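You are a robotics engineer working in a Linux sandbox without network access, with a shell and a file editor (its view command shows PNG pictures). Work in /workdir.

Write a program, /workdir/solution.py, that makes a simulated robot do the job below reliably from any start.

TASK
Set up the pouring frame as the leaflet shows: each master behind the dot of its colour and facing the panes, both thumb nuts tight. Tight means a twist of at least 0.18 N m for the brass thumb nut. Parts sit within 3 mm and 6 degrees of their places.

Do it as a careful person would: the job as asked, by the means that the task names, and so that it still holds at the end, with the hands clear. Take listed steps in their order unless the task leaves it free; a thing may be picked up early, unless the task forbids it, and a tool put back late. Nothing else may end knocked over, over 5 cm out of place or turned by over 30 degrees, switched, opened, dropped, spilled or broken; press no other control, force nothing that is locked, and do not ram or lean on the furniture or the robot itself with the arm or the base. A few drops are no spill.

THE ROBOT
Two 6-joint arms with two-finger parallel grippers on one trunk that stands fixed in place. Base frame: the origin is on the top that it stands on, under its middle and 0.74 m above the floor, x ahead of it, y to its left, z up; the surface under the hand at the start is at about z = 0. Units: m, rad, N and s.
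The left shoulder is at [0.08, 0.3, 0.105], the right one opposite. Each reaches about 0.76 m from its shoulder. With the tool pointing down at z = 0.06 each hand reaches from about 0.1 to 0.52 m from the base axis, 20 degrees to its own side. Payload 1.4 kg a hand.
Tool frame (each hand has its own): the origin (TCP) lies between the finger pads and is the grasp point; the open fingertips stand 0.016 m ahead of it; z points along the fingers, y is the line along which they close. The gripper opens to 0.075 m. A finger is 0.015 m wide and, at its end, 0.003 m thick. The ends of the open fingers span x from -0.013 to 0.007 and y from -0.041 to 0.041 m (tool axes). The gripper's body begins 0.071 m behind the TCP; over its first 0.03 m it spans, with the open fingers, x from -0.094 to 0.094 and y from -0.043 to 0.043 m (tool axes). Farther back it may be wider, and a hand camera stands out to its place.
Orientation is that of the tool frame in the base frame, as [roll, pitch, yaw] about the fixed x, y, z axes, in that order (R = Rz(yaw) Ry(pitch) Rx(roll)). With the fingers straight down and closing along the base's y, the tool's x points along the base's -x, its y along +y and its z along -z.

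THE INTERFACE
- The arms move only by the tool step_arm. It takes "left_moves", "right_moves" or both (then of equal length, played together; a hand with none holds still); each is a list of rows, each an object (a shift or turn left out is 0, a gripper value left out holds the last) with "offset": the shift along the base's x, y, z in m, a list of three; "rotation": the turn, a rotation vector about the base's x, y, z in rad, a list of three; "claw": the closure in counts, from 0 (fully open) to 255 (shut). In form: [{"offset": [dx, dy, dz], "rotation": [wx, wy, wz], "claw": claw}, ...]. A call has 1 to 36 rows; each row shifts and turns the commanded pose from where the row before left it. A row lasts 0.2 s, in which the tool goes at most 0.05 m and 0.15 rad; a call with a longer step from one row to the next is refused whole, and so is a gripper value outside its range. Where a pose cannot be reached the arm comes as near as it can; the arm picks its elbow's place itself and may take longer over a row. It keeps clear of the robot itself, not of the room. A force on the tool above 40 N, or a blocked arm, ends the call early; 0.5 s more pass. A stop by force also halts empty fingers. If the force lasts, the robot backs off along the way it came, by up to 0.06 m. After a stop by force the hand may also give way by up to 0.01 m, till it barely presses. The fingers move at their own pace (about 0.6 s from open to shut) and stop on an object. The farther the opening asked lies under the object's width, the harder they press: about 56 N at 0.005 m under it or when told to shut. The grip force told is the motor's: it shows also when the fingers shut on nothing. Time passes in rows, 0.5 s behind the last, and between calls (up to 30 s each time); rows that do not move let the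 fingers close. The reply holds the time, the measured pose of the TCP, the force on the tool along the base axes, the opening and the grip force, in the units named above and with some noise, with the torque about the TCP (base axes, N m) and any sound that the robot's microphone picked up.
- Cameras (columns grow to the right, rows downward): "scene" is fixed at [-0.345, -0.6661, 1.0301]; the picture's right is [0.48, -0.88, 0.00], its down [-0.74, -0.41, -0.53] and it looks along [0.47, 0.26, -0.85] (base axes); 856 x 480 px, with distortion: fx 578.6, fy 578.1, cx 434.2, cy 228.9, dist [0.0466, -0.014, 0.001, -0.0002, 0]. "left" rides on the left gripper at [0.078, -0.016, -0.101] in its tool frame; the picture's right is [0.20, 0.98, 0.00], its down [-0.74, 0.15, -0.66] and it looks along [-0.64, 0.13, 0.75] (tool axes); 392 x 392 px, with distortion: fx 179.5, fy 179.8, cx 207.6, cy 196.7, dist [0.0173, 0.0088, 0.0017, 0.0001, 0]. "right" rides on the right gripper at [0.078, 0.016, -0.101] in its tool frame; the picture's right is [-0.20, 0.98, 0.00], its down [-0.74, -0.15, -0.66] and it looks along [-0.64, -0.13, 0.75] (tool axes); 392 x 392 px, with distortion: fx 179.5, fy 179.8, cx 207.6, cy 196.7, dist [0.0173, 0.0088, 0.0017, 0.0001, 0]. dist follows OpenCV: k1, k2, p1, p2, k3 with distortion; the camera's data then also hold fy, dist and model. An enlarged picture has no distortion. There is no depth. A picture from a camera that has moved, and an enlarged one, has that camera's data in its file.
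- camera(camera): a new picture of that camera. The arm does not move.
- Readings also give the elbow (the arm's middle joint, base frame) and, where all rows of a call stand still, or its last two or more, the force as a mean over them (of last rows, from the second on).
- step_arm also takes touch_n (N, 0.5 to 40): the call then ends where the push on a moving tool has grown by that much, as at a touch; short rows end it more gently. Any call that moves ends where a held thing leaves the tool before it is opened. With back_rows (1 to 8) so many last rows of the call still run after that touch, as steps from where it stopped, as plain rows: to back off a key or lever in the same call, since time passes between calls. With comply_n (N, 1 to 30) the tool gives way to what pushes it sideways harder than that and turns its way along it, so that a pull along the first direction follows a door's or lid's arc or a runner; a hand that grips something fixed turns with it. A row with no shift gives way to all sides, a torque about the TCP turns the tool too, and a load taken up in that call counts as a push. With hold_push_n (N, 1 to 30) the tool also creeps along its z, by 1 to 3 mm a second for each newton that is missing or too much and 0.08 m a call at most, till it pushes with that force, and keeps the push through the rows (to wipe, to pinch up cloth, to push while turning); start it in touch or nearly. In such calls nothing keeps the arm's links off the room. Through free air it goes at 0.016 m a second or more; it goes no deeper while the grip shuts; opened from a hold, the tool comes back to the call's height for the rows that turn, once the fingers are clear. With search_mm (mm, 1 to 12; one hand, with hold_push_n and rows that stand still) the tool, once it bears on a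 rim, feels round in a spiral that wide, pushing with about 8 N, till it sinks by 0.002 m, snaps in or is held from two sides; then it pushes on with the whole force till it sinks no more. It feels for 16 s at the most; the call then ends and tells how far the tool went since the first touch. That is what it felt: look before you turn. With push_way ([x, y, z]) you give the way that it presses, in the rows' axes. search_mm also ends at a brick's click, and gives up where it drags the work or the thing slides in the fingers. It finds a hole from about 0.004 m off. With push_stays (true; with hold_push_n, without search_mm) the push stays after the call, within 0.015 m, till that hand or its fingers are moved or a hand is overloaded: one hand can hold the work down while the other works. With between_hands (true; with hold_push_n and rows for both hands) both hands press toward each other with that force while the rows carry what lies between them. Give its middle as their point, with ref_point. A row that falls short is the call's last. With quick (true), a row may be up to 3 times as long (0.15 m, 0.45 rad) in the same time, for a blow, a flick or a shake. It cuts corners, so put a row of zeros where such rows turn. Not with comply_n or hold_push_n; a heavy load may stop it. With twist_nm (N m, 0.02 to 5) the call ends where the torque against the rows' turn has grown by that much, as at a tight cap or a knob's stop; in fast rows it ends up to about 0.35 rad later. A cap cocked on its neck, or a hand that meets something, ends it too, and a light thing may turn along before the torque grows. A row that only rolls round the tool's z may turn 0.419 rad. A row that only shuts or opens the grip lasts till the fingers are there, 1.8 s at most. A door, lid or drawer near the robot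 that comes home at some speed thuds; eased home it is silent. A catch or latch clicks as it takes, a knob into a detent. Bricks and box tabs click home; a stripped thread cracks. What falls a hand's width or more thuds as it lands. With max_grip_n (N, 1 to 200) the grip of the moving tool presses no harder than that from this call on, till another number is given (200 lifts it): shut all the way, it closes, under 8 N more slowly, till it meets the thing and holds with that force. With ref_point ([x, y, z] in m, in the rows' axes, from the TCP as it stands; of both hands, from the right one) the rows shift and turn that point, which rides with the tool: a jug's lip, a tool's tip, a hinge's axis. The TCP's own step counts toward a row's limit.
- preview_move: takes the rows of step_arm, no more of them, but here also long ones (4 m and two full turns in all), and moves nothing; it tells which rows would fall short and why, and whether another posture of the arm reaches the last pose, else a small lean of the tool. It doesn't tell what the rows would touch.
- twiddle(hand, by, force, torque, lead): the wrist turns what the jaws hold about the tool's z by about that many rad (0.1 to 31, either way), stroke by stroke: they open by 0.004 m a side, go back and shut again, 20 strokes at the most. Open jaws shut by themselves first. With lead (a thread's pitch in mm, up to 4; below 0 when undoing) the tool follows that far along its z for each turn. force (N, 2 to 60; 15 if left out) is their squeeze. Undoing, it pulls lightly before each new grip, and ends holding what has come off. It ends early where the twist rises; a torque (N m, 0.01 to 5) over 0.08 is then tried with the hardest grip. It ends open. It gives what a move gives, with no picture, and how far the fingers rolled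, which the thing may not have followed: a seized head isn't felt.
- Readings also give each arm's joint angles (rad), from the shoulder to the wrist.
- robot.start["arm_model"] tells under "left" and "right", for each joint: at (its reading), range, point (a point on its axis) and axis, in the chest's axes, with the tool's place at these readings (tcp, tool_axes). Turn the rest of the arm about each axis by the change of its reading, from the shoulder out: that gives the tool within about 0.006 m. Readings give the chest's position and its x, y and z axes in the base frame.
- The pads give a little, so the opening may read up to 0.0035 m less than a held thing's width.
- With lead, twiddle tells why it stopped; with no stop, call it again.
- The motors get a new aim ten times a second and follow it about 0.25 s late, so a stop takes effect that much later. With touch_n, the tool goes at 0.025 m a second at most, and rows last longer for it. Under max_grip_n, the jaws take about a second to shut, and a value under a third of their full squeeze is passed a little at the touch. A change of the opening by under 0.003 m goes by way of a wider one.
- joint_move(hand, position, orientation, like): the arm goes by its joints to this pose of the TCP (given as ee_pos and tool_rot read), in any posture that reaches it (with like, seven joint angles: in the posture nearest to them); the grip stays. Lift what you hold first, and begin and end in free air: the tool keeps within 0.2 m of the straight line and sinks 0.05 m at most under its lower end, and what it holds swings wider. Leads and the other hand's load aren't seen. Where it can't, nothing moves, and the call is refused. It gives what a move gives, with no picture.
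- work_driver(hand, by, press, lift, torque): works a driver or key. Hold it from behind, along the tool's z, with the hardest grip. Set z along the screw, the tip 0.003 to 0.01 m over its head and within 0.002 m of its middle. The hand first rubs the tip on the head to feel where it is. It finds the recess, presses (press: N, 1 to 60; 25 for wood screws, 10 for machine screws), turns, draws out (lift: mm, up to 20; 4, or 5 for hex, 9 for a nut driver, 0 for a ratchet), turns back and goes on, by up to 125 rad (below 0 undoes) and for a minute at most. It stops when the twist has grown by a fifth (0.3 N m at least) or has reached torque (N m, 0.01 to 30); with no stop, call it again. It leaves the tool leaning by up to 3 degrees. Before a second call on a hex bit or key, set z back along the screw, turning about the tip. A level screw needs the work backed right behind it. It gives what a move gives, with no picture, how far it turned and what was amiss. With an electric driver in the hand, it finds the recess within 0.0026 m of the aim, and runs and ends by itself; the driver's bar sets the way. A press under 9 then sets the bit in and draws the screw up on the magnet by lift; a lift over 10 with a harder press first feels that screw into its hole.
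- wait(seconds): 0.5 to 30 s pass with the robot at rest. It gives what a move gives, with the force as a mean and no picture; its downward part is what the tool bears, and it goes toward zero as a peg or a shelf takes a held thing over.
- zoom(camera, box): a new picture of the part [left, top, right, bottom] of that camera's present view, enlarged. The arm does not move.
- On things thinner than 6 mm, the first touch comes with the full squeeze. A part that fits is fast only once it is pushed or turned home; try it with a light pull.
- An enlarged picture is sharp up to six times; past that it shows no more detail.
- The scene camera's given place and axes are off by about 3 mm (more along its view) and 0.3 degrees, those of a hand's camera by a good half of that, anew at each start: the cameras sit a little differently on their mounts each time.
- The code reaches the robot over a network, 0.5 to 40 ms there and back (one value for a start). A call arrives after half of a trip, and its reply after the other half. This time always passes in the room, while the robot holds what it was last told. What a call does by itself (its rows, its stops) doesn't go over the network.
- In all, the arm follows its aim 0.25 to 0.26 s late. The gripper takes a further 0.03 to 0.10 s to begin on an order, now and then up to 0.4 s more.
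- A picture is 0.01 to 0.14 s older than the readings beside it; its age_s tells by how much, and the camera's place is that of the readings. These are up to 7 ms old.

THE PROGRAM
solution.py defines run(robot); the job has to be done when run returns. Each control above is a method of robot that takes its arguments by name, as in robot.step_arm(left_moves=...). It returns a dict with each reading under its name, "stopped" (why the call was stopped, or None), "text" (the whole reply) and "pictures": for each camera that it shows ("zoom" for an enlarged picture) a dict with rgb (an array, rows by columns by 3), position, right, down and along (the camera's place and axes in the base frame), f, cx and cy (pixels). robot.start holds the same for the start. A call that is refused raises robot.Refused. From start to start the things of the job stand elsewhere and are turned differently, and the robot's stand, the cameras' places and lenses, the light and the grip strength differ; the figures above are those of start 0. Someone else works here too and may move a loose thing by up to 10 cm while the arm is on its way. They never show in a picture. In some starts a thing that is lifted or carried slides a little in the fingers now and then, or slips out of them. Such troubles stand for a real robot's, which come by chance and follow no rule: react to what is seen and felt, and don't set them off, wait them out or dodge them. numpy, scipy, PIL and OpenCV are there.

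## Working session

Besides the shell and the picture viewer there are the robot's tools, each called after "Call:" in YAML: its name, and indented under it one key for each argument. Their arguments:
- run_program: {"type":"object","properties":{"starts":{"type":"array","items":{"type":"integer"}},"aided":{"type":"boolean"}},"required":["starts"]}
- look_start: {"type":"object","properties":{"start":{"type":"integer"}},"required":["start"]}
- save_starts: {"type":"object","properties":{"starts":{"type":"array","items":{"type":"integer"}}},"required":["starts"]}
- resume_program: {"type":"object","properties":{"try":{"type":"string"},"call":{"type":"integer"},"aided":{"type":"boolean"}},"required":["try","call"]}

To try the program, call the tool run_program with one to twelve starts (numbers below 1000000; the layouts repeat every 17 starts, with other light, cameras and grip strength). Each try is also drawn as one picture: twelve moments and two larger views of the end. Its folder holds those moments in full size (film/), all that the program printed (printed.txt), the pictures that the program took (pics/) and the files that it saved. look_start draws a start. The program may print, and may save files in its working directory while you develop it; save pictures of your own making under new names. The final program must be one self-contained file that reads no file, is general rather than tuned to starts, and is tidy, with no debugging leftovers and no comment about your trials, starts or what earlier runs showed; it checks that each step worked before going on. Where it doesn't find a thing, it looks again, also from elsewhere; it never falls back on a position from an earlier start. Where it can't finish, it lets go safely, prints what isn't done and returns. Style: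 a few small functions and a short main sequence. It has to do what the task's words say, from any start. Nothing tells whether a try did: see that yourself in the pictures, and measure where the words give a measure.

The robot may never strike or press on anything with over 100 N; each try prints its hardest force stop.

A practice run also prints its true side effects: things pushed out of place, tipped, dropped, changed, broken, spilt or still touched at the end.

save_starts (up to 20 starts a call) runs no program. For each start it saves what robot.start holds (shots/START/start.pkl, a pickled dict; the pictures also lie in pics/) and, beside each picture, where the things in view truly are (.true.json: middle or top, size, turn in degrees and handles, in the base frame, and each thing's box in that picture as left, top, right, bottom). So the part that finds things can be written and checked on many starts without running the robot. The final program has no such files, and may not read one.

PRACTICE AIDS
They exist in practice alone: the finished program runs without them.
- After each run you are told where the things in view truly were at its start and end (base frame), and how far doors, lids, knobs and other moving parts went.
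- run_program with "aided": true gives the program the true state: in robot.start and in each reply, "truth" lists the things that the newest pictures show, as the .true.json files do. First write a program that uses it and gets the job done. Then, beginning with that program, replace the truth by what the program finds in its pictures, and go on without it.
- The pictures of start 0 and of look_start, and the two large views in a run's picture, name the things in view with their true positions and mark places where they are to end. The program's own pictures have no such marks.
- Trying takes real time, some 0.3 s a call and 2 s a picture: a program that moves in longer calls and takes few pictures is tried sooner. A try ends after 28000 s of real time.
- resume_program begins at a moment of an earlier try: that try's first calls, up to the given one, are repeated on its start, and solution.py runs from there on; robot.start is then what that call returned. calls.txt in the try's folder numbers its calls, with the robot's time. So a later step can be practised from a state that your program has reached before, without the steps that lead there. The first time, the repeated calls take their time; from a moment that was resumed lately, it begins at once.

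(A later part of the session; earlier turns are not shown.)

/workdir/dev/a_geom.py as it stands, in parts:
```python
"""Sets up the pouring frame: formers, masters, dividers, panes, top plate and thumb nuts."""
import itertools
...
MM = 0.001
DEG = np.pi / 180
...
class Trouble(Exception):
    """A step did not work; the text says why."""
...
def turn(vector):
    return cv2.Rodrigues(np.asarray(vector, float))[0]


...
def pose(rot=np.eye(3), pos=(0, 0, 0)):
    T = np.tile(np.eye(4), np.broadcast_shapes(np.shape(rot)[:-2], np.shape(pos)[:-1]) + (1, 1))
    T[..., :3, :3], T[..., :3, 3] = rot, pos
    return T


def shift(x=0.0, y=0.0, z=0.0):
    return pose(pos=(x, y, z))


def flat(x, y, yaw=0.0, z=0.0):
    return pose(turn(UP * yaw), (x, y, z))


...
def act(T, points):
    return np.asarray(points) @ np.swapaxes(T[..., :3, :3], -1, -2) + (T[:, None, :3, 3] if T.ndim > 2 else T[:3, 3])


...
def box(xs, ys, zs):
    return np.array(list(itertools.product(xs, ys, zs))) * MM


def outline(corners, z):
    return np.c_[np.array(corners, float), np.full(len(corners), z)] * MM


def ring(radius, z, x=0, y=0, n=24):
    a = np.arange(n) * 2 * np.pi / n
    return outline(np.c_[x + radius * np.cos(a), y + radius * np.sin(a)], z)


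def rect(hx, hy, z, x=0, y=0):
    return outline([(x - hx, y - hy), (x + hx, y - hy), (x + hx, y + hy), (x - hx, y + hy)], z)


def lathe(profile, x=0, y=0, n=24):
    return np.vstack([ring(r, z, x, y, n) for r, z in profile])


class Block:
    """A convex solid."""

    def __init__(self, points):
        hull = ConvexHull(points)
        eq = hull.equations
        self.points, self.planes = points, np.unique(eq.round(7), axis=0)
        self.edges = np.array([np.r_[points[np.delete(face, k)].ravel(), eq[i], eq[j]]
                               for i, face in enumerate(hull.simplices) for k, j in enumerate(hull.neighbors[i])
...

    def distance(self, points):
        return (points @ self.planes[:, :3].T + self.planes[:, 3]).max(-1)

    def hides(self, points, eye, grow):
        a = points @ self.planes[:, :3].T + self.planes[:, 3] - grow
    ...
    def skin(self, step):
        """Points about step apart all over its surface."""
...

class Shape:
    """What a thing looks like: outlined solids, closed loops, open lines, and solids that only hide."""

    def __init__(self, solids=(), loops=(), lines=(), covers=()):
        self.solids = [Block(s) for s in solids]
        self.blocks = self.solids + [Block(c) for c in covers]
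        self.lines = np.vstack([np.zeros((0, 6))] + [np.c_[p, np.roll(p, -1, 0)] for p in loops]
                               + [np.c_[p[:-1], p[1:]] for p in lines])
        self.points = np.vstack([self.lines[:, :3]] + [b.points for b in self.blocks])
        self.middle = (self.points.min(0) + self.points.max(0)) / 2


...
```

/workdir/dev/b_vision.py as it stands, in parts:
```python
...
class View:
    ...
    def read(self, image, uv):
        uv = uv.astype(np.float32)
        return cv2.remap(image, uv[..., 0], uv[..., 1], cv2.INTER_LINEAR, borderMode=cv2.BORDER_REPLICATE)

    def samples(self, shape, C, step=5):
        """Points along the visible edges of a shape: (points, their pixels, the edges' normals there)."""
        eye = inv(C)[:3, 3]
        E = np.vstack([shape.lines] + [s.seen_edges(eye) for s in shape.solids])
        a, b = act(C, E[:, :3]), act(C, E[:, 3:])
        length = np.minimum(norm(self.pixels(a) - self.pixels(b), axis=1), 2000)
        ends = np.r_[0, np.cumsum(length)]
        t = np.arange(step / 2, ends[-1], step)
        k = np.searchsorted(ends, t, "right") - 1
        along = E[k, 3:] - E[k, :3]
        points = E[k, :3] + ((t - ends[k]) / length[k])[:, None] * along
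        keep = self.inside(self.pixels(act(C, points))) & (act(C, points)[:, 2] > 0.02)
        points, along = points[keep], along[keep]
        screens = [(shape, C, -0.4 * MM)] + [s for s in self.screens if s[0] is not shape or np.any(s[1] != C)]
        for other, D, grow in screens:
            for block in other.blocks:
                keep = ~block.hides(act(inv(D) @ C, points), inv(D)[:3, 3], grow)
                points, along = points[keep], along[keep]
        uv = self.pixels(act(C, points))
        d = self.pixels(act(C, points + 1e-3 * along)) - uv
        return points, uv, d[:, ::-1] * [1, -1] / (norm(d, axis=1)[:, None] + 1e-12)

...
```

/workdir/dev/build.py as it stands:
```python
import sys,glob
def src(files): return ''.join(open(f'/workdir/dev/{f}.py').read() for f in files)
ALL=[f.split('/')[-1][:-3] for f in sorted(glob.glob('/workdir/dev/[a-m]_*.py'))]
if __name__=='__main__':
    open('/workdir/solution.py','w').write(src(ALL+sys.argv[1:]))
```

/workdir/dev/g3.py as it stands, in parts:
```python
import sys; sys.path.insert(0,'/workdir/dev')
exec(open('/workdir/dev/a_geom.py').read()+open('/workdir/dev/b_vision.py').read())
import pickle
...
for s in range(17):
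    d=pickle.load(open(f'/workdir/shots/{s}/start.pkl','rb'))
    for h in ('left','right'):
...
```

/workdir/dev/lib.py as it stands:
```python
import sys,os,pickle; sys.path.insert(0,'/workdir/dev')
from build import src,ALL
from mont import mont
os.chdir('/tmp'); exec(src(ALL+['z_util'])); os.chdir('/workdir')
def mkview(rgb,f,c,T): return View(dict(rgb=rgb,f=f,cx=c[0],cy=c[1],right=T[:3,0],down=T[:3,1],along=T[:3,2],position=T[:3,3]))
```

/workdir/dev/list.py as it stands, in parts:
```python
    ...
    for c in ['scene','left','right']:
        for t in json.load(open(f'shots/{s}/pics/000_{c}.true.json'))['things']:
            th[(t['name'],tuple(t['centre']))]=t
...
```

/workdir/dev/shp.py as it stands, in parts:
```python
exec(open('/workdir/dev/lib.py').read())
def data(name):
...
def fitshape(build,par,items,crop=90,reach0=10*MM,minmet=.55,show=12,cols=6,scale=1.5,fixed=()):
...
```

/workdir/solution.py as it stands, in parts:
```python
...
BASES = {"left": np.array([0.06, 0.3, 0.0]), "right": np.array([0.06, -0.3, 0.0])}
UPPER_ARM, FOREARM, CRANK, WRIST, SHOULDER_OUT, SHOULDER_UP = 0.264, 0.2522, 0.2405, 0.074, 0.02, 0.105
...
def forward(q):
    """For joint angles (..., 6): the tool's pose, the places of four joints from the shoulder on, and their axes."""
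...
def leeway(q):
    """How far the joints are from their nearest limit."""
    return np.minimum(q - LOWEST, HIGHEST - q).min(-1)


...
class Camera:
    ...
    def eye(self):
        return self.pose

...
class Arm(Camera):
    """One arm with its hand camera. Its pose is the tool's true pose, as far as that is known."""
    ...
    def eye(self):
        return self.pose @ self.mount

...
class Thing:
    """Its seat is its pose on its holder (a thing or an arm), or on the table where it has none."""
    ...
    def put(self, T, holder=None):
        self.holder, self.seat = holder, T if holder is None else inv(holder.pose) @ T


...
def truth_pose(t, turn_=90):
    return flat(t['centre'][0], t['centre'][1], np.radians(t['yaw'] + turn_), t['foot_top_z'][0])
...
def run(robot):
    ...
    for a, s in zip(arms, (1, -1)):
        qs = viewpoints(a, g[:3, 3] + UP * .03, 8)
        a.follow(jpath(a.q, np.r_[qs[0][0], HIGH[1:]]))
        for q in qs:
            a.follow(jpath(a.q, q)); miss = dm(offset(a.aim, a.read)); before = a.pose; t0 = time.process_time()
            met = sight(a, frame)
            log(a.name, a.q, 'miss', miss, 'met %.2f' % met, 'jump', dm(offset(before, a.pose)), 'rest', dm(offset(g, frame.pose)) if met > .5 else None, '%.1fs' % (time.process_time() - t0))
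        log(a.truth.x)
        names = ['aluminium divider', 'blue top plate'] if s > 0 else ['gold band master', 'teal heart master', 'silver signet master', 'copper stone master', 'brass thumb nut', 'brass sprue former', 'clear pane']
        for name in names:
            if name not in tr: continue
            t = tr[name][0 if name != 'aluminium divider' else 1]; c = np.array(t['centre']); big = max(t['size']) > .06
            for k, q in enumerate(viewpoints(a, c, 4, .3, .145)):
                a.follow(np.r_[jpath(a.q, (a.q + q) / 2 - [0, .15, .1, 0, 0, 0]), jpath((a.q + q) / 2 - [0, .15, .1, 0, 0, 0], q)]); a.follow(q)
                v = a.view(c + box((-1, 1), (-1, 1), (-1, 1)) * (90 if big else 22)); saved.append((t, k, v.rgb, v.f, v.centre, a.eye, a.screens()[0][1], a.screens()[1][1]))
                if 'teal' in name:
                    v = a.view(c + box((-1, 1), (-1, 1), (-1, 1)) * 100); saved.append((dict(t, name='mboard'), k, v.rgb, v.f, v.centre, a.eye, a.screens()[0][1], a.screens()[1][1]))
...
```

View /workdir/dev/v/a.jpg

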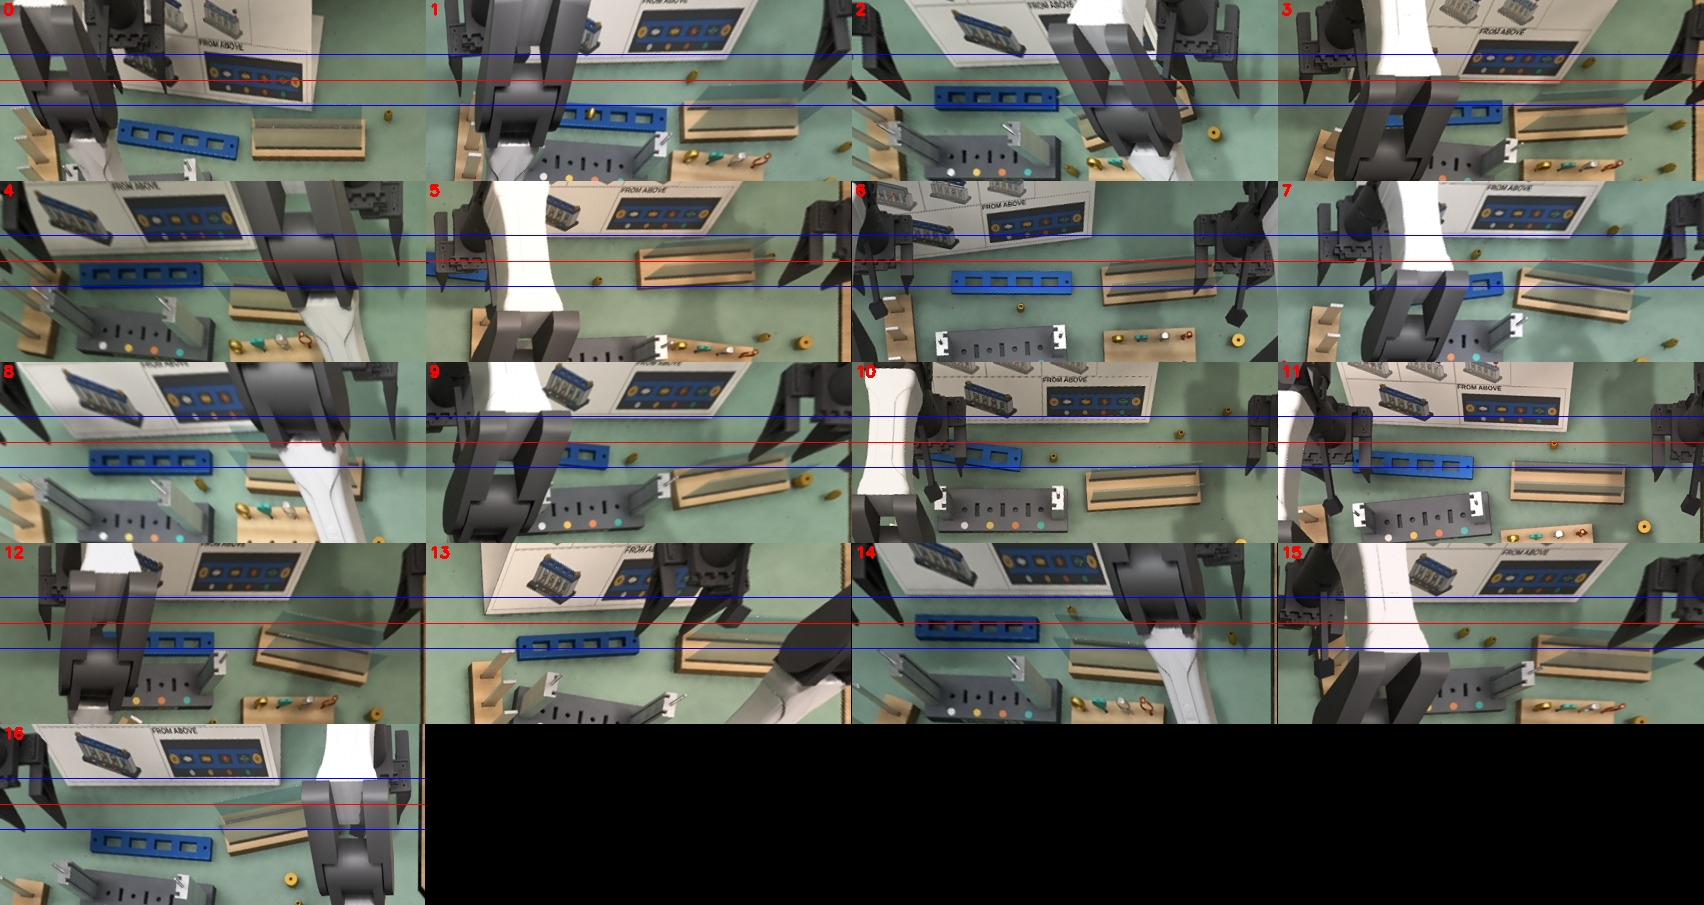

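```bash
cd /workdir
python3 - <<'E'
s=open('/workdir/dev/a_geom.py').read()
i=s.index('CELLS = ')
s=s[:i].rstrip()+'\n'
s=s.replace('''def shift(x=0.0, y=0.0, z=0.0):
    return pose(pos=(x, y, z))''','''def shift(x=0.0, y=0.0, z=0.0):
    return pose(pos=np.stack(np.broadcast_arrays(x, y, z), -1))''')
s=s.replace('''class Shape:
    """What a thing looks like: outlined solids, closed loops, open lines, and solids that only hide."""

    def __init__(self, solids=(), loops=(), lines=(), covers=()):
        self.solids = [Block(s) for s in solids]
        self.blocks = self.solids + [Block(c) for c in covers]
''','''class Shape:
    """What a thing looks like: outlined solids, closed loops, open lines, and solids that only hide."""

    def __init__(self, solids=(), loops=(), lines=(), covers=(), clear=False):
        self.solids, self.clear = [Block(s) for s in solids], clear
        self.blocks = self.solids + [Block(c) for c in covers]
''')
s=s.replace('''class Block:''','''def face(points, x):
    """Points (y, z) on an upright face."""
    return np.c_[np.broadcast_to(x, len(points)), points] * MM


def disc(radius, z):
    return ring(radius, 0, 0, z)[:, :2] / MM


def slab(points, x):
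    return np.vstack([face(points, x), face(points, -x)])


class Block:''')
s=s.replace('''
    def distance(self, points):
        return (points @ self.planes[:, :3].T + self.planes[:, 3]).max(-1)
''','')
open('/workdir/dev/a_geom.py','w').write(s)
s=open('/workdir/dev/b_vision.py').read()
s=s.replace('''        screens = [(shape, C, -0.4 * MM)] + [s for s in self.screens if s[0] is not shape or np.any(s[1] != C)]
        for other, D, grow in screens:
            for block in other.blocks:
''','''        for other, D, grow in [(shape, C, -0.4 * MM)] + self.screens:
            for block in [] if other.clear else other.blocks:
''')
open('/workdir/dev/b_vision.py','w').write(s)
E
cat > dev/c_shapes.py <<'E'


CELLS, WALLS, GROOVES, STUDS = (75, 25, -25, -75), (50, 0, -50), (14.4, -14.4), (109, -109)
DECK, PILLAR_TOP, STUD_TOP = 16, 86, 112
MASTER_HOLES, DIVIDER_SLOTS, PANE_SLOTS = (66, 22, -22, -66), (-55, 0, 55), (-21, 21)


def frame_shape():
    loops = [ring(7, DECK, -31, y) for y in CELLS] + [ring(5.35, DECK, 0, y) for y in CELLS]
    loops += [rect(13.4, 4.4, DECK, 0, y) for y in WALLS]
    half = [(21.7, 118.9), (21.7, 97.2), (18.2, 97.2), (18.2, 105.4), (10.6, 105.4), (10.6, 97.2)]
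    lines, covers = [], []
    for s in (1, -1):
        loops += [outline([(x, s * y) for x, y in half + [(-x, y) for x, y in half[::-1]]], 85.8),
                  ring(2, STUD_TOP, 0, s * 109, 12)]
        lines += [box([x], [s * y], (18, 85)) for x in (-21.8, 21.8) for y in (97.1, 119)]
        covers += [box((-21.7, 21.7), (s * 97.2, s * 118.9), (DECK, 85.8)), lathe([(3, 86), (3, 111.5)], 0, s * 109, 8)]
    return Shape([box((-41.7, 41.7), (-127.8, 127.8), (0, 15.7))], loops, lines, covers)


def master_shapes():
    stem = lathe([(1.5, 0), (2, 0.6), (2, 18)], n=8)
    band = [np.vstack([slab(disc(11.1, 28.7), 4.4), slab(disc(11.55, 28.7), 1.5)]), stem]
    rim, bore = disc(11.3, 28.7), disc(9.7, 28.7)
    thick, inner = (np.interp(p[:, 1], (17.4, 28.7, 40), (2.3, 2.7, 5.6)) for p in (rim, bore))
    signet = [np.vstack([slab(rim, thick), box((-4.2, 4.2), (-4.5, 4.5), [41.2])]), stem]
    stone = [slab(disc(11.1, 28.7), 2), lathe([(2.8, 39.8), (5.15, 45.7), (3.8, 47)], n=8), stem]
    a = np.linspace(-1.4, 2.3, 12)
    lobes = [np.r_[np.c_[6.4 + 6.5 * np.sin(a), 32.3 + 6.5 * np.cos(a)], [(1.1, 18)]] * (s, 1) for s in (1, -1)]
    return {"gold": Shape(band, [face(disc(9.8, 28.7), x) for x in (-4.4, 4.4)]),
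            "silver": Shape(signet, [face(bore, inner), face(bore, -inner)]),
            "copper": Shape(stone, [face(disc(9.75, 28.7), x) for x in (-2, 2)]),
            "teal": Shape([stem], lines=[face(lobe, x) for lobe in lobes for x in (-2.95, 2.95)],
                          covers=[slab(np.r_[lobe, [(0, 18)]], 2.95) for lobe in lobes])}


FRAME, MASTERS = frame_shape(), master_shapes()
FORMER = Shape([lathe([(3.3, 0), (4, 0.7), (4, 7)]), lathe([(7.95, 6.9), (7.95, 15.9), (4.85, 22)])], [ring(3.53, 22)])
NUT = Shape([lathe([(8, 0), (8, 6)]), lathe([(12.9, 5.9), (12.9, 14.9), (12.15, 16)])], [ring(3.3, 16), ring(12.15, 16)])
DIVIDER = Shape([box((-2.75, 2.75), (-11.8, 11.8), (0.2, 79.8))])
PANE = Shape([box((-2, 2), (-103, 103), (0, 70))], clear=True)
PLATE = Shape([box((-21.7, 21.7), (-118.7, 118.7), (0.2, 9.75))],
              [rect(10, 17, 10, 0, y) for y in CELLS] + [ring(3.45, 10, 0, y) for y in STUDS])
MASTER_BOARD = Shape([box((-45.9, 45.9), (-90, 90), (0, 13.9))],
                     [ring(r, 14, x, y) for y in MASTER_HOLES for x, r in ((-24.2, 4.6), (24.2, 3.2))])
DIVIDER_BOARD = Shape([box((-84.9, 84.9), (-27.85, 27.85), (0, 14.9))], [rect(4.1, 13, 15, x) for x in DIVIDER_SLOTS])
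PANE_BOARD = Shape([box((-36.85, 36.85), (-110.9, 110.9), (0, 14.9))], [rect(2.6, 104.3, 15, x) for x in PANE_SLOTS])

FINGER = Shape(covers=[np.vstack([box((x, 6.2), (0, t), [z]) for x, t, z in rows]) for rows in (
    [(-5.5, 2.6, 15.5), (-29.3, 7.4, -12.1), (-38.4, 11.8, -22.6)],
    [(-38.4, 11.8, -22.6), (-64, 20, -41), (-93, 25, -51), (-93, 28, -62)])])
FINGER_EDGE = np.array([(6.15, 52.71, -30.84), (6.19, 44.89, -12.12), (6.24, 40.06, 14.46), (6.24, 37.5, 14.46),
                        (-6.44, 37.5, 14.18), (-38.41, 38.88, -22.59)]) * MM
OPEN_FINGERS = Shape(lines=[FINGER_EDGE, FINGER_EDGE * [1, -1, 1]])


# ---------------------------------------------------------------- how each kind of part is handled

PINCH = shift(z=11 * MM)


def grips(width, floor, closing="y", lean=30, places=(0,), cost=0.0):
    """Ways to hold a part across its width, the fingertips down to floor: (tool pose on the part, width, cost)."""
    ways = []
    for a, along in itertools.product(np.arange(-lean, lean + 1, 7.5) * DEG, places):
        spot = shift(along * MM, 0, (floor + 4.5 * np.cos(a) + 6 * abs(np.sin(a))) * MM)
        tool = flat(0, 0, np.pi / 2 if closing == "x" else 0) @ spot @ pose(turn([0, np.pi + a, 0])) @ inv(PINCH)
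        ways.append((tool, width * MM, cost + a ** 2 + (along / 80) ** 2))
    return ways


class Kind:
    """sink: how far it goes into its place; turns: in how many ways it can be turned there."""

    def __init__(self, shape, sink, turns, ways):
        self.shape, self.sink, self.grips = shape, sink * MM, ways
        self.turns = np.array([flat(0, 0, 2 * np.pi * k / turns) for k in range(turns)])
        self.round, self.height = turns > 2, shape.points[:, 2].max()


KINDS = {
    "former": Kind(FORMER, 7, 24, grips(16, 8.8)),
    "gold": Kind(MASTERS["gold"], 10, 2, grips(9, 27, "x", 45) + grips(23, 23, cost=1)),
    "silver": Kind(MASTERS["silver"], 10, 2, grips(11, 28, "x", 45) + grips(23, 23, cost=1)),
    "copper": Kind(MASTERS["copper"], 10, 2, grips(10, 35, "x", 45, cost=1) + grips(22, 23)),
    "teal": Kind(MASTERS["teal"], 10, 2, grips(6, 25, "x", 45) + grips(26, 27, cost=1)),
    "divider": Kind(DIVIDER, 10, 2, grips(6, 62, "x", 45) + grips(24, 64, lean=45, cost=1)),
    "pane": Kind(PANE, 70, 2, grips(4, 57, "x", 45, (-75, -32, -25, -18, 18, 25, 32, 75))),
    "plate": Kind(PLATE, 26, 2, grips(44, 1.8, "x", places=(-25, 0, 25))),
    "nut": Kind(NUT, 16, 24, grips(26, 4)),
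}
E
cat > dev/g_plan.py <<'E'


# ---------------------------------------------------------------- keeping clear, choosing grips and routes

def padded(points, pad):
    return np.c_[points, np.broadcast_to(pad, len(points))]


def hand_points():
    """Points on one finger and on the rest of the hand, each with the room it needs."""
    finger = np.vstack([FINGER.blocks[0].skin(4 * MM), FINGER.blocks[1].skin(11 * MM)])
    body = [box((-94, 6), (-43, 43), (-62, -90)), np.r_[box([6], (-25, 25), (-78, -90)), box([94], (-28, 28), (-94, -120))]]
    return (padded(finger, np.clip(-0.06 * finger[:, 2], 0, None)),
            np.vstack([padded(Block(b).skin(16 * MM), 7 * MM) for b in body]
                      + [padded(box([-44], [0], (-110, -140)), 42 * MM)]))


FINGER_POINTS, BODY_POINTS = hand_points()
TABLE = box((-900, 900), (-1500, 1500), (-900, 0))
POLE = [box((-200, 65), (-75, 75), (0, 80)), box((-200, 30), (-110, 110), (80, 200)),
        box((-300, -20), (-200, 200), (200, 600))]
OWN_BASE, OTHER_ARM = box((-55, 55), (-55, 55), (0, 140)), box((-160, 100), (-130, 130), (0, 480))
CARRYING = np.array([(-0.1, 1.45, 1.2), (-0.4, 1.6, 1.3), (0.0, 1.2, 1.2), (-0.6, 1.6, 1.35)])


def box_gaps(points, pads, boxes):
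    """For sets of points (N, P, 3): the least distance from each set to each box (pose, corners), up to 4 cm."""
    gaps = np.full((len(points), len(boxes)), 0.04)
    low, high = (points - pads[:, None]).min(1), (points + pads[:, None]).max(1)
    points = np.moveaxis(points, 2, 0).astype(np.float32)
    for k, (T, corners) in enumerate(boxes):
        extent = act(T, corners)
        near = ((low < extent.max(0) + 0.04) & (high > extent.min(0) - 0.04)).all(1)
        if near.any():
            B = inv(T @ shift(*(corners.min(0) + corners.max(0)) / 2)).astype(np.float32)
            out = np.abs(np.tensordot(B[:3, :3], points[:, near], 1) + B[:3, 3, None, None])
            out -= np.ptp(corners, axis=0)[:, None, None] / 2
            gaps[near, k] = np.minimum((out.max(0) - pads).min(1), 0.04)
    return gaps


class Room:
    """The things found so far, and what else the arms must keep clear of."""

    def __init__(self):
        self.things, self.back = [], 0.44

    def others(self, *left_out):
        return [t for t in self.things if t.seat is not None and t not in left_out]

    def gaps(self, arm, q, width, load=None, left_out=None):
        """For joint angles (N, 6): the arm's distances to all things, and how far it reaches behind the work."""
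        jaws = [(FINGER_POINTS + (0, width / 2, 0, 0)) * (1, s, 1, 1) for s in (1, -1)]
        cloud = np.vstack(jaws + [BODY_POINTS] + ([] if load is None else [padded(act(load.seat, load.skin), 0)]))
        joints = forward(q)[1] + BASES[arm.name]
        points = np.concatenate([act(arm.truth.tool(q), cloud[:, :3]), np.swapaxes(joints[1:], 0, 1)], 1)
        pads = np.r_[cloud[:, 3], 0.055, 0.05, 0.045]
        boxes = [(np.eye(4), corners) for corners in [TABLE] + POLE]
        boxes += [(shift(*BASES[name]), OWN_BASE if name == arm.name else OTHER_ARM) for name in BASES]
        boxes += [(t.pose, corners) for t in self.others(arm.load, left_out) for corners in t.boxes]
        upper, hand = (joints[1] - joints[0])[:, None], points[:, :-3:7] - joints[0][:, None]
        along = np.clip((hand * upper).sum(2, keepdims=True) / UPPER_ARM ** 2, 0, 1)
        own = (norm(hand - along * upper, axis=2) - pads[:-3:7]).min(1) - 0.045
        behind = (points[..., 0] + pads - 0.25 * points[..., 2]).max(1) - self.back
        return np.c_[box_gaps(points, pads, boxes), own], behind

    def costs(self, arm, poses, rise, width, part):
        """How awkward it is to stand at each tool pose and to rise from there; infinite where it can't be done."""
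        q = arm.truth.joints(poses.reshape(-1, 4, 4))
        spare = np.minimum(leeway(q), leeway(arm.truth.joints(shift(z=rise) @ poses.reshape(-1, 4, 4)))) - 0.05
        cost, ok = np.full(len(q), np.inf), spare > 0
        if ok.any():
            gaps, behind = self.gaps(arm, q[ok], width, left_out=part)
            low = act(arm.truth.tool(q[ok]), BODY_POINTS[:, :3])[..., 2].min(1)
            cost[ok] = (np.where(gaps > 0.3 * MM, 8 * np.exp(-gaps / (2.5 * MM)), np.inf).sum(1)
                        + 3 * np.exp(-spare[ok] / 0.07) + np.logaddexp(0, behind / (8 * MM))
                        + np.logaddexp(0, (0.05 - low) / (10 * MM)))
        return cost.reshape(poses.shape[:-2])

    def clear_above(self, arm, T, least, width):
        """Joint angles straight above T, at least that high, where the hand and its load are well clear."""
        heights = least + np.arange(12) * 0.01
        q = arm.truth.joints(shift(z=heights) @ T)
        gaps = self.gaps(arm, q, width, arm.load)[0].min(1)
        merit = np.minimum(gaps, 0.025) - 0.05 * heights
        return q[np.where(np.minimum.accumulate(leeway(q)) > 0.05, merit, -1 - heights).argmax()]

    def route(self, arm, goal):
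        """The clearest of several ways through the joint angles, lifted towards a carrying posture."""
        ends, best = np.array([arm.q, goal]), (np.inf, None)
        for share, posture in [(0, CARRYING[0])] + list(itertools.product((0.3, 0.6, 1), CARRYING)):
            lifted = ends + share * (np.c_[ends[:, 0], [posture] * 2, (0, 0), ends[:, 5]] - ends)
            corners = [arm.q, *lifted, goal]
            path = np.vstack([np.linspace(a, b, int(norm((b - a) * (2, 2, 2, 1, 1, 1)) / 0.07) + 2)[1:]
                              for a, b in zip(corners, corners[1:])])
            if 0.02 * len(path) < best[0]:
                gaps, behind = self.gaps(arm, path, arm.width, arm.load)
                risk = 10 * np.exp(-gaps.min(1) / (5 * MM)) + 0.3 * np.logaddexp(0, behind / (8 * MM))
                best = min(best, (risk.sum() + 0.02 * len(path), gaps.min(), path), key=lambda way: way[0])
        if best[1] < 0:
            raise Trouble("no clear way for the %s arm" % arm.name)
        return best[2]
E
cat > dev/t_plan.py <<'E'
exec(open('/workdir/dev/lib.py').read())
import json,time
class Part(Thing):
    def __init__(s,name): super().__init__(name,KINDS[name].shape); s.kind=KINDS[name]
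def bounds(b): return box(*zip(b.points.min(0)/MM,b.points.max(0)/MM))
def mk(t):
    t.boxes=[bounds(b) for b in t.shape.blocks] if t.shape is FRAME else [bounds(t.shape)]; return t
NAMES={'former':'former','band':'gold','signet':'silver','stone':'copper','heart':'teal','aluminium divider':'divider','clear pane':'pane','top plate':'plate','thumb nut':'nut'}
for s in map(int,sys.argv[1:]):
    class R: start=pickle.load(open(f'shots/{s}/start.pkl','rb'))
    arms=[Arm(R,n) for n in BASES]; room=Room(); t0=time.time()
    tr={}
    for c in ('scene','left','right'):
        for t in json.load(open(f'shots/{s}/pics/000_{c}.true.json'))['things']: tr[(t['name'],*t['centre'])]=t
    for t in tr.values():
        if 'pouring frame' in t['name']: F=mk(Thing('frame',FRAME)); F.put(truth_pose(t)); room.things.append(F)
        for k,n in NAMES.items():
            if k in t['name']: p=mk(Part(n)); p.put(truth_pose(t,0 if n=='divider' else 90)); room.things.append(p)
    room.back=max(act(t.pose,t.shape.points)[:,0].max()+(.02 if t.name=='plate' else .035) for t in room.things if t.name in('plate','pane'))
    seats={'former':[shift(0,y*MM,.009) for y in CELLS],'divider':[flat(0,y*MM,np.pi/2,.006) for y in WALLS],'pane':[shift(x*MM,0,.016) for x in GROOVES],'plate':[shift(z=.086)],'nut':[shift(0,y*MM,.096) for y in STUDS]}
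    for n,y in zip(('silver','gold','copper','teal'),CELLS): seats[n]=[shift(0,y*MM,.021)]
    print('==',s)
    for n in KINDS:
        K=KINDS[n]; parts=[p for p in room.things if p.name==n]; out=[]
        G=np.array([g[0] for g in K.grips]); W=np.array([g[1] for g in K.grips]); own=np.array([g[2] for g in K.grips])
        def cost(arm,T,rise,extra,p):
            c=np.zeros(len(G))
            for w in set(W): c[W==w]=room.costs(arm,T@K.turns[:,None]@G[W==w],rise,w+extra,p).min(0)
            return c
        free=list(seats[n])
        while parts:
            A=np.array([[cost(a,p.pose,.025,.014,p) for a in arms] for p in parts]); B=np.array([[cost(a,F.pose@S,K.sink+.008,.008,None) for a in arms] for S in free])
            C=A[:,None]+B[None]+own; M=np.minimum(C.min((2,3)),99)
            perm=min(itertools.permutations(range(len(free)),len(parts)),key=lambda pm:sum(M[i,j] for i,j in enumerate(pm)))
            i=min(range(len(parts)),key=lambda i:M[i,perm[i]]); j=perm[i]; a,g=np.unravel_index(C[i,j].argmin(),C[i,j].shape)
            out.append('%s%.0f+%.0f(%d,%d)'%('LR'[a],A[i,a,g],B[j,a,g],np.degrees(np.arccos(-G[g][2,2])),W[g]*1e3) if M[i,j]<99 else 'X[%.0f,%.0f]'%(A[i].min(),B[j].min()))
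            parts.pop(i).put(F.pose@free.pop(j))
        print(n,*out,end=' | ')
    print('%.1fs'%(time.time()-t0))
E
python3 dev/t_plan.py 0 1 2 3 4 5 6 7 8 9 10 11 12 13 14 15 16
```

```text
== 0
former R0+3(0,16) R0+3(0,16) R1+4(14,16) X[inf,4] | gold R0+0(7,9) | silver R0+1(29,11) | copper R0+0(7,22) | teal R0+0(7,6) | divider R0+0(7,24) R0+0(15,24) R0+0(22,24) | pane R0+1(29,4) R0+2(22,4) | plate R4+1(7,44) | nut R2+2(15,26) | 3.6s
== 1
former R0+3(7,16) R1+6(14,16) R7+4(15,16) X[inf,4] | gold R0+0(15,9) | silver R0+1(29,11) | copper R0+0(15,22) | teal R0+0(7,6) | divider L0+0(15,24) L0+0(15,24) L0+0(22,24) | pane R0+2(22,4) R0+2(29,4) | plate L4+0(15,44) | nut R2+2(15,26) | 4.2s
== 2
former L0+3(0,16) L1+4(14,16) L2+4(14,16) L6+7(29,16) | gold L0+0(7,9) | silver | copper | teal R0+4(15,6) | divider L0+0(15,6) L0+1(7,6) L0+1(7,6) | pane L0+1(22,4) L0+2(29,4) | plate L4+1(15,44) | nut R2+2(22,26) L7+2(29,26) | 3.8s
== 3
former R0+4(0,16) R0+4(15,16) R1+7(14,16) R10+5(14,16) | gold R0+0(15,9) | silver R0+1(29,11) | copper R0+0(15,22) | teal R0+0(7,6) | divider L0+0(15,24) L0+0(15,24) L0+0(7,24) | pane R0+1(22,4) R0+2(29,4) | plate L4+1(15,44) | nut R2+2(15,26) | 4.3s
== 4
former L0+3(0,16) L1+4(14,16) L1+4(14,16) R5+4(22,16) | gold L0+0(7,9) | silver L0+1(29,11) | copper L1+0(29,22) | teal R0+2(15,6) | divider L0+0(15,24) L0+0(7,24) L0+0(22,24) | pane R0+2(37,4) L0+2(22,4) | plate L5+1(7,44) | nut R2+2(22,26) | 4.0s
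== 5
former L0+3(0,16) R0+4(0,16) L1+4(14,16) R1+5(14,16) | gold R1+0(15,23) | silver R0+1(29,11) | copper R0+0(7,22) | teal R0+0(7,6) | divider L0+0(15,24) L0+0(15,24) | pane R0+0(22,4) R0+0(37,4) | plate L4+0(15,44) | nut R2+2(14,26) R2+2(29,26) | 4.8s
== 6
former R0+3(7,16) L0+4(7,16) L1+4(14,16) R6+6(29,16) | gold R0+0(15,9) | silver R0+1(29,11) | copper R0+0(15,22) | teal R0+0(7,6) | divider L0+0(15,24) L0+0(15,24) L0+0(7,24) | pane R0+2(29,4) R0+1(37,4) | plate L4+0(15,44) | nut R2+2(15,26) | 4.4s
== 7
former R0+3(7,16) L1+4(14,16) L5+4(29,16) R10+5(14,16) | gold L0+0(15,9) | silver R0+1(29,11) | copper R0+0(15,10) | teal R0+0(7,6) | divider L0+0(15,24) L0+0(15,24) L0+0(7,24) | pane R0+2(22,4) R0+2(29,4) | plate L4+0(15,44) | nut R2+2(15,26) | 3.5s
== 8
former L0+3(0,16) L1+3(7,16) L1+4(14,16) L1+5(14,16) | gold L0+0(7,9) | silver L0+2(29,11) | copper R0+1(29,10) | teal R0+2(15,6) | divider L0+0(15,24) L0+0(7,24) L0+0(7,24) | pane L0+2(37,4) R0+2(37,4) | plate L5+1(15,44) | nut R2+2(22,26) | 3.7s
== 9
former L0+3(7,16) R0+4(7,16) R1+5(14,16) R1+5(14,16) | gold R0+0(15,9) | silver R0+1(29,11) | copper R0+0(7,22) | teal R0+0(7,6) | divider L0+0(15,24) L0+0(22,24) L0+0(15,24) | pane R0+1(22,4) R0+1(22,4) | plate R4+0(22,44) | nut R2+2(15,26) | 4.3s
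== 10
former L1+4(14,16) L1+4(29,16) R1+4(29,16) R7+10(29,16) | gold L0+0(7,9) | silver L1+0(7,11) | copper L1+0(15,10) | teal L0+1(29,6) | divider L0+0(15,24) L0+0(15,24) L0+0(7,24) | pane L0+2(22,4) L0+2(29,4) | plate L4+1(7,44) | nut R8+2(29,26) | 3.2s
== 11
former L0+3(0,16) L1+4(14,16) L1+4(14,16) R5+4(22,16) | gold L0+0(7,9) | silver L1+0(7,11) | copper L1+0(22,22) | teal R0+3(15,6) | divider L0+0(15,24) L0+0(7,24) | pane L0+0(37,4) L0+1(29,4) | plate L4+1(15,44) | nut R2+2(22,26) L2+2(29,26) | 3.3s
== 12
former L0+3(0,16) L0+3(0,16) L1+5(14,16) L4+4(14,16) | gold L0+0(15,9) | silver R1+1(45,11) | copper R0+0(29,22) | teal R0+2(15,6) | divider L0+0(15,24) L0+0(7,24) L1+3(7,6) | pane R0+2(37,4) R0+2(37,4) | plate L5+0(22,44) | nut R2+2(14,26) | 4.3s
== 13
former R0+3(0,16) R0+3(0,16) R1+4(14,16) R1+5(14,16) | gold R0+0(7,9) | silver | copper R0+0(7,22) | teal | divider R0+1(7,6) R0+0(15,24) R0+0(15,24) | pane R0+1(22,4) R0+1(22,4) | plate R4+1(15,44) | nut R2+2(15,26) | 2.8s
== 14
former R1+4(29,16) R3+4(22,16) L5+4(14,16) R1+9(22,16) | gold L0+0(7,9) | silver L1+0(7,11) | copper R0+1(29,22) | teal R0+2(15,6) | divider L0+0(15,24) L0+0(7,24) L0+0(0,24) | pane L0+1(22,4) L0+2(37,4) | plate L5+1(15,44) | nut | 2.7s
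== 15
former R1+4(7,16) R1+4(14,16) R1+4(14,16) R2+4(15,16) | gold R1+0(7,9) | silver R0+1(29,11) | copper R0+0(7,22) | teal R0+0(7,6) | divider L0+0(15,24) L0+0(22,24) L0+0(29,24) | pane R0+1(22,4) R0+1(22,4) | plate L4+0(22,44) | nut R2+2(7,26) | 3.1s
== 16
former L0+4(15,16) R0+4(15,16) L1+4(14,16) | gold L0+0(7,9) | silver L0+0(7,11) | copper L0+0(7,22) | teal R0+1(7,6) | divider L0+0(15,24) L0+0(7,24) L0+0(7,24) | pane L0+2(29,4) L0+2(37,4) | plate L4+1(7,44) | nut L2+2(22,26) R2+2(22,26) | 3.3s
```

```bash
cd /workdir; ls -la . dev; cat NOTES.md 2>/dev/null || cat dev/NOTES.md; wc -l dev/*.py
```

```text
.:
total 60
drwxr-xr-x  7 agent agent  4096 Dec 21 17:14 .
drwxr-xr-x 22 root  root   4096 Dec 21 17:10 ..
drwxr-xr-x  4 agent agent  4096 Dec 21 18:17 dev
drwxr-xr-x  2 agent agent  4096 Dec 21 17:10 pics
drwxr-xr-x 16 agent agent  4096 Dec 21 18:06 runs
drwxr-xr-x 19 agent agent  4096 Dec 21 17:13 shots
-rw-r--r--  1 agent agent 29537 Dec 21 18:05 solution.py
drwxr-xr-x  3 agent agent  4096 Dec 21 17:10 start0

dev:
total 452
drwxr-xr-x 4 agent agent   4096 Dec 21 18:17 .
drwxr-xr-x 7 agent agent   4096 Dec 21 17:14 ..
-rw-r--r-- 1 agent agent 136489 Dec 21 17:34 007_start6.pkl
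-rw-r--r-- 1 agent agent 136489 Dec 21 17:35 007_start7.pkl
-rw-r--r-- 1 agent agent   2423 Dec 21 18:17 NOTES.md
drwxr-xr-x 2 agent agent   4096 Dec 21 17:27 __pycache__
-rw-r--r-- 1 agent agent   5162 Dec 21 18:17 a_geom.py
-rw-r--r-- 1 agent agent   6311 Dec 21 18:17 b_vision.py
-rw-r--r-- 1 agent agent    272 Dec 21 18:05 build.py
-rw-r--r-- 1 agent agent   5394 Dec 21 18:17 c_shapes.py
-rw-r--r-- 1 agent agent   4556 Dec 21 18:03 d_kin.py
-rw-r--r-- 1 agent agent   4857 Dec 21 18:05 e_arm.py
-rw-r--r-- 1 agent agent   1036 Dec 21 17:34 err1.py
-rw-r--r-- 1 agent agent   2028 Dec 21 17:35 err2.py
-rw-r--r-- 1 agent agent   2230 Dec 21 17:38 err3.py
-rw-r--r-- 1 agent agent   2706 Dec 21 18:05 f_sight.py
-rw-r--r-- 1 agent agent   5200 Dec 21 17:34 fit.py
-rw-r--r-- 1 agent agent    757 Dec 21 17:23 g.py
-rw-r--r-- 1 agent agent    666 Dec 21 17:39 g2.py
-rw-r--r-- 1 agent agent   2718 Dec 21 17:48 g3.py
-rw-r--r-- 1 agent agent   5971 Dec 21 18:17 g_plan.py
-rw-r--r-- 1 agent agent   4619 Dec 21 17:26 geo.py
-rw-r--r-- 1 agent agent   1583 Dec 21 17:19 kin.py
-rw-r--r-- 1 agent agent    298 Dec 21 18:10 lib.py
-rw-r--r-- 1 agent agent    764 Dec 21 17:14 list.py
-rw-r--r-- 1 agent agent    855 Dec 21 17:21 mont.py
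-rw-r--r-- 1 agent agent   1093 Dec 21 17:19 mv.py
-rw-r--r-- 1 agent agent    746 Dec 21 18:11 s1.py
-rw-r--r-- 1 agent agent   1714 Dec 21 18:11 s2.py
-rw-r--r-- 1 agent agent   1684 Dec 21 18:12 s3.py
-rw-r--r-- 1 agent agent    519 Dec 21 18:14 s4.py
-rw-r--r-- 1 agent agent   3191 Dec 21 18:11 shp.py
-rw-r--r-- 1 agent agent    837 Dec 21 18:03 t_kin.py
-rw-r--r-- 1 agent agent   2837 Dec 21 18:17 t_plan.py
-rw-r--r-- 1 agent agent    819 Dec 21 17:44 top.py
drwxr-xr-x 2 agent agent   4096 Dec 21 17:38 v
-rw-r--r-- 1 agent agent   2078 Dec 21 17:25 vis.py
-rw-r--r-- 1 agent agent   3792 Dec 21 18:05 x1.py
-rw-r--r-- 1 agent agent    896 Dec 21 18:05 z_util.py
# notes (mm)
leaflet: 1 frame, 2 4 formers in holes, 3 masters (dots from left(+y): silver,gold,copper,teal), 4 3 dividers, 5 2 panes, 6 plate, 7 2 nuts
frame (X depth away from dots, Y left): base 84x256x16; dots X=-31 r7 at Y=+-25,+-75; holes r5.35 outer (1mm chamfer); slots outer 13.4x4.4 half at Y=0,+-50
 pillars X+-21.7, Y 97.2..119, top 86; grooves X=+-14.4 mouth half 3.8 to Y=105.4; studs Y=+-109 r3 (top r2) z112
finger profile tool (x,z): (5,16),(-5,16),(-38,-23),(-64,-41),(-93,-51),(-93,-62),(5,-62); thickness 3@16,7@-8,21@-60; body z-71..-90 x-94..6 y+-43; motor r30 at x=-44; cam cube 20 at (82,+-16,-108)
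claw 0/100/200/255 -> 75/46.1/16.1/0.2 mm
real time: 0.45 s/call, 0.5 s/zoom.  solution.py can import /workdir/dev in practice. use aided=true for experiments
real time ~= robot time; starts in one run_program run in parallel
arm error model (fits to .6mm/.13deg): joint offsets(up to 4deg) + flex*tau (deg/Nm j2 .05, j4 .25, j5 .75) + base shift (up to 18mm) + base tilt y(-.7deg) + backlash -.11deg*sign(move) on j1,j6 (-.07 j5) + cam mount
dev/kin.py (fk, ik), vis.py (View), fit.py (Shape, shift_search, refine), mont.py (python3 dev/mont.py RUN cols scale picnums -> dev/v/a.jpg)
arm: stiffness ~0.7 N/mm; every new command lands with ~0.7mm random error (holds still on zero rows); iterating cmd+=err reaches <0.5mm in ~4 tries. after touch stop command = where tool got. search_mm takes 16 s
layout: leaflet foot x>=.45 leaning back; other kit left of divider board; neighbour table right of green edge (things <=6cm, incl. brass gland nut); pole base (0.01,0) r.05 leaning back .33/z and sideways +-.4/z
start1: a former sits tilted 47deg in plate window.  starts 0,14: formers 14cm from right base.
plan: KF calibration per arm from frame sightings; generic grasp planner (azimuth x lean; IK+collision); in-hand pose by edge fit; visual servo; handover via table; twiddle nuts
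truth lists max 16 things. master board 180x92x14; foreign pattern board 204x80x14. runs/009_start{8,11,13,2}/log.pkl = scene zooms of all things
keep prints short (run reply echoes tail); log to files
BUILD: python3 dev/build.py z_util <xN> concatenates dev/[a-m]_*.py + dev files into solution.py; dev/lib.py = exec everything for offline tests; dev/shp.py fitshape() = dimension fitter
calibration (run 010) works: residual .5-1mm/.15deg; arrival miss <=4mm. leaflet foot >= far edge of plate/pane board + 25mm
  157 dev/a_geom.py
  118 dev/b_vision.py
    5 dev/build.py
   91 dev/c_shapes.py
   91 dev/d_kin.py
  112 dev/e_arm.py
   15 dev/err1.py
   31 dev/err2.py
   32 dev/err3.py
   65 dev/f_sight.py
   88 dev/fit.py
   17 dev/g.py
   17 dev/g2.py
   45 dev/g3.py
  102 dev/g_plan.py
   70 dev/geo.py
   34 dev/kin.py
    5 dev/lib.py
   13 dev/list.py
   14 dev/mont.py
   22 dev/mv.py
    9 dev/s1.py
   23 dev/s2.py
   16 dev/s3.py
    6 dev/s4.py
   49 dev/shp.py
   11 dev/t_kin.py
   39 dev/t_plan.py
   14 dev/top.py
   37 dev/vis.py
   51 dev/x1.py
   19 dev/z_util.py
 1418 total
```

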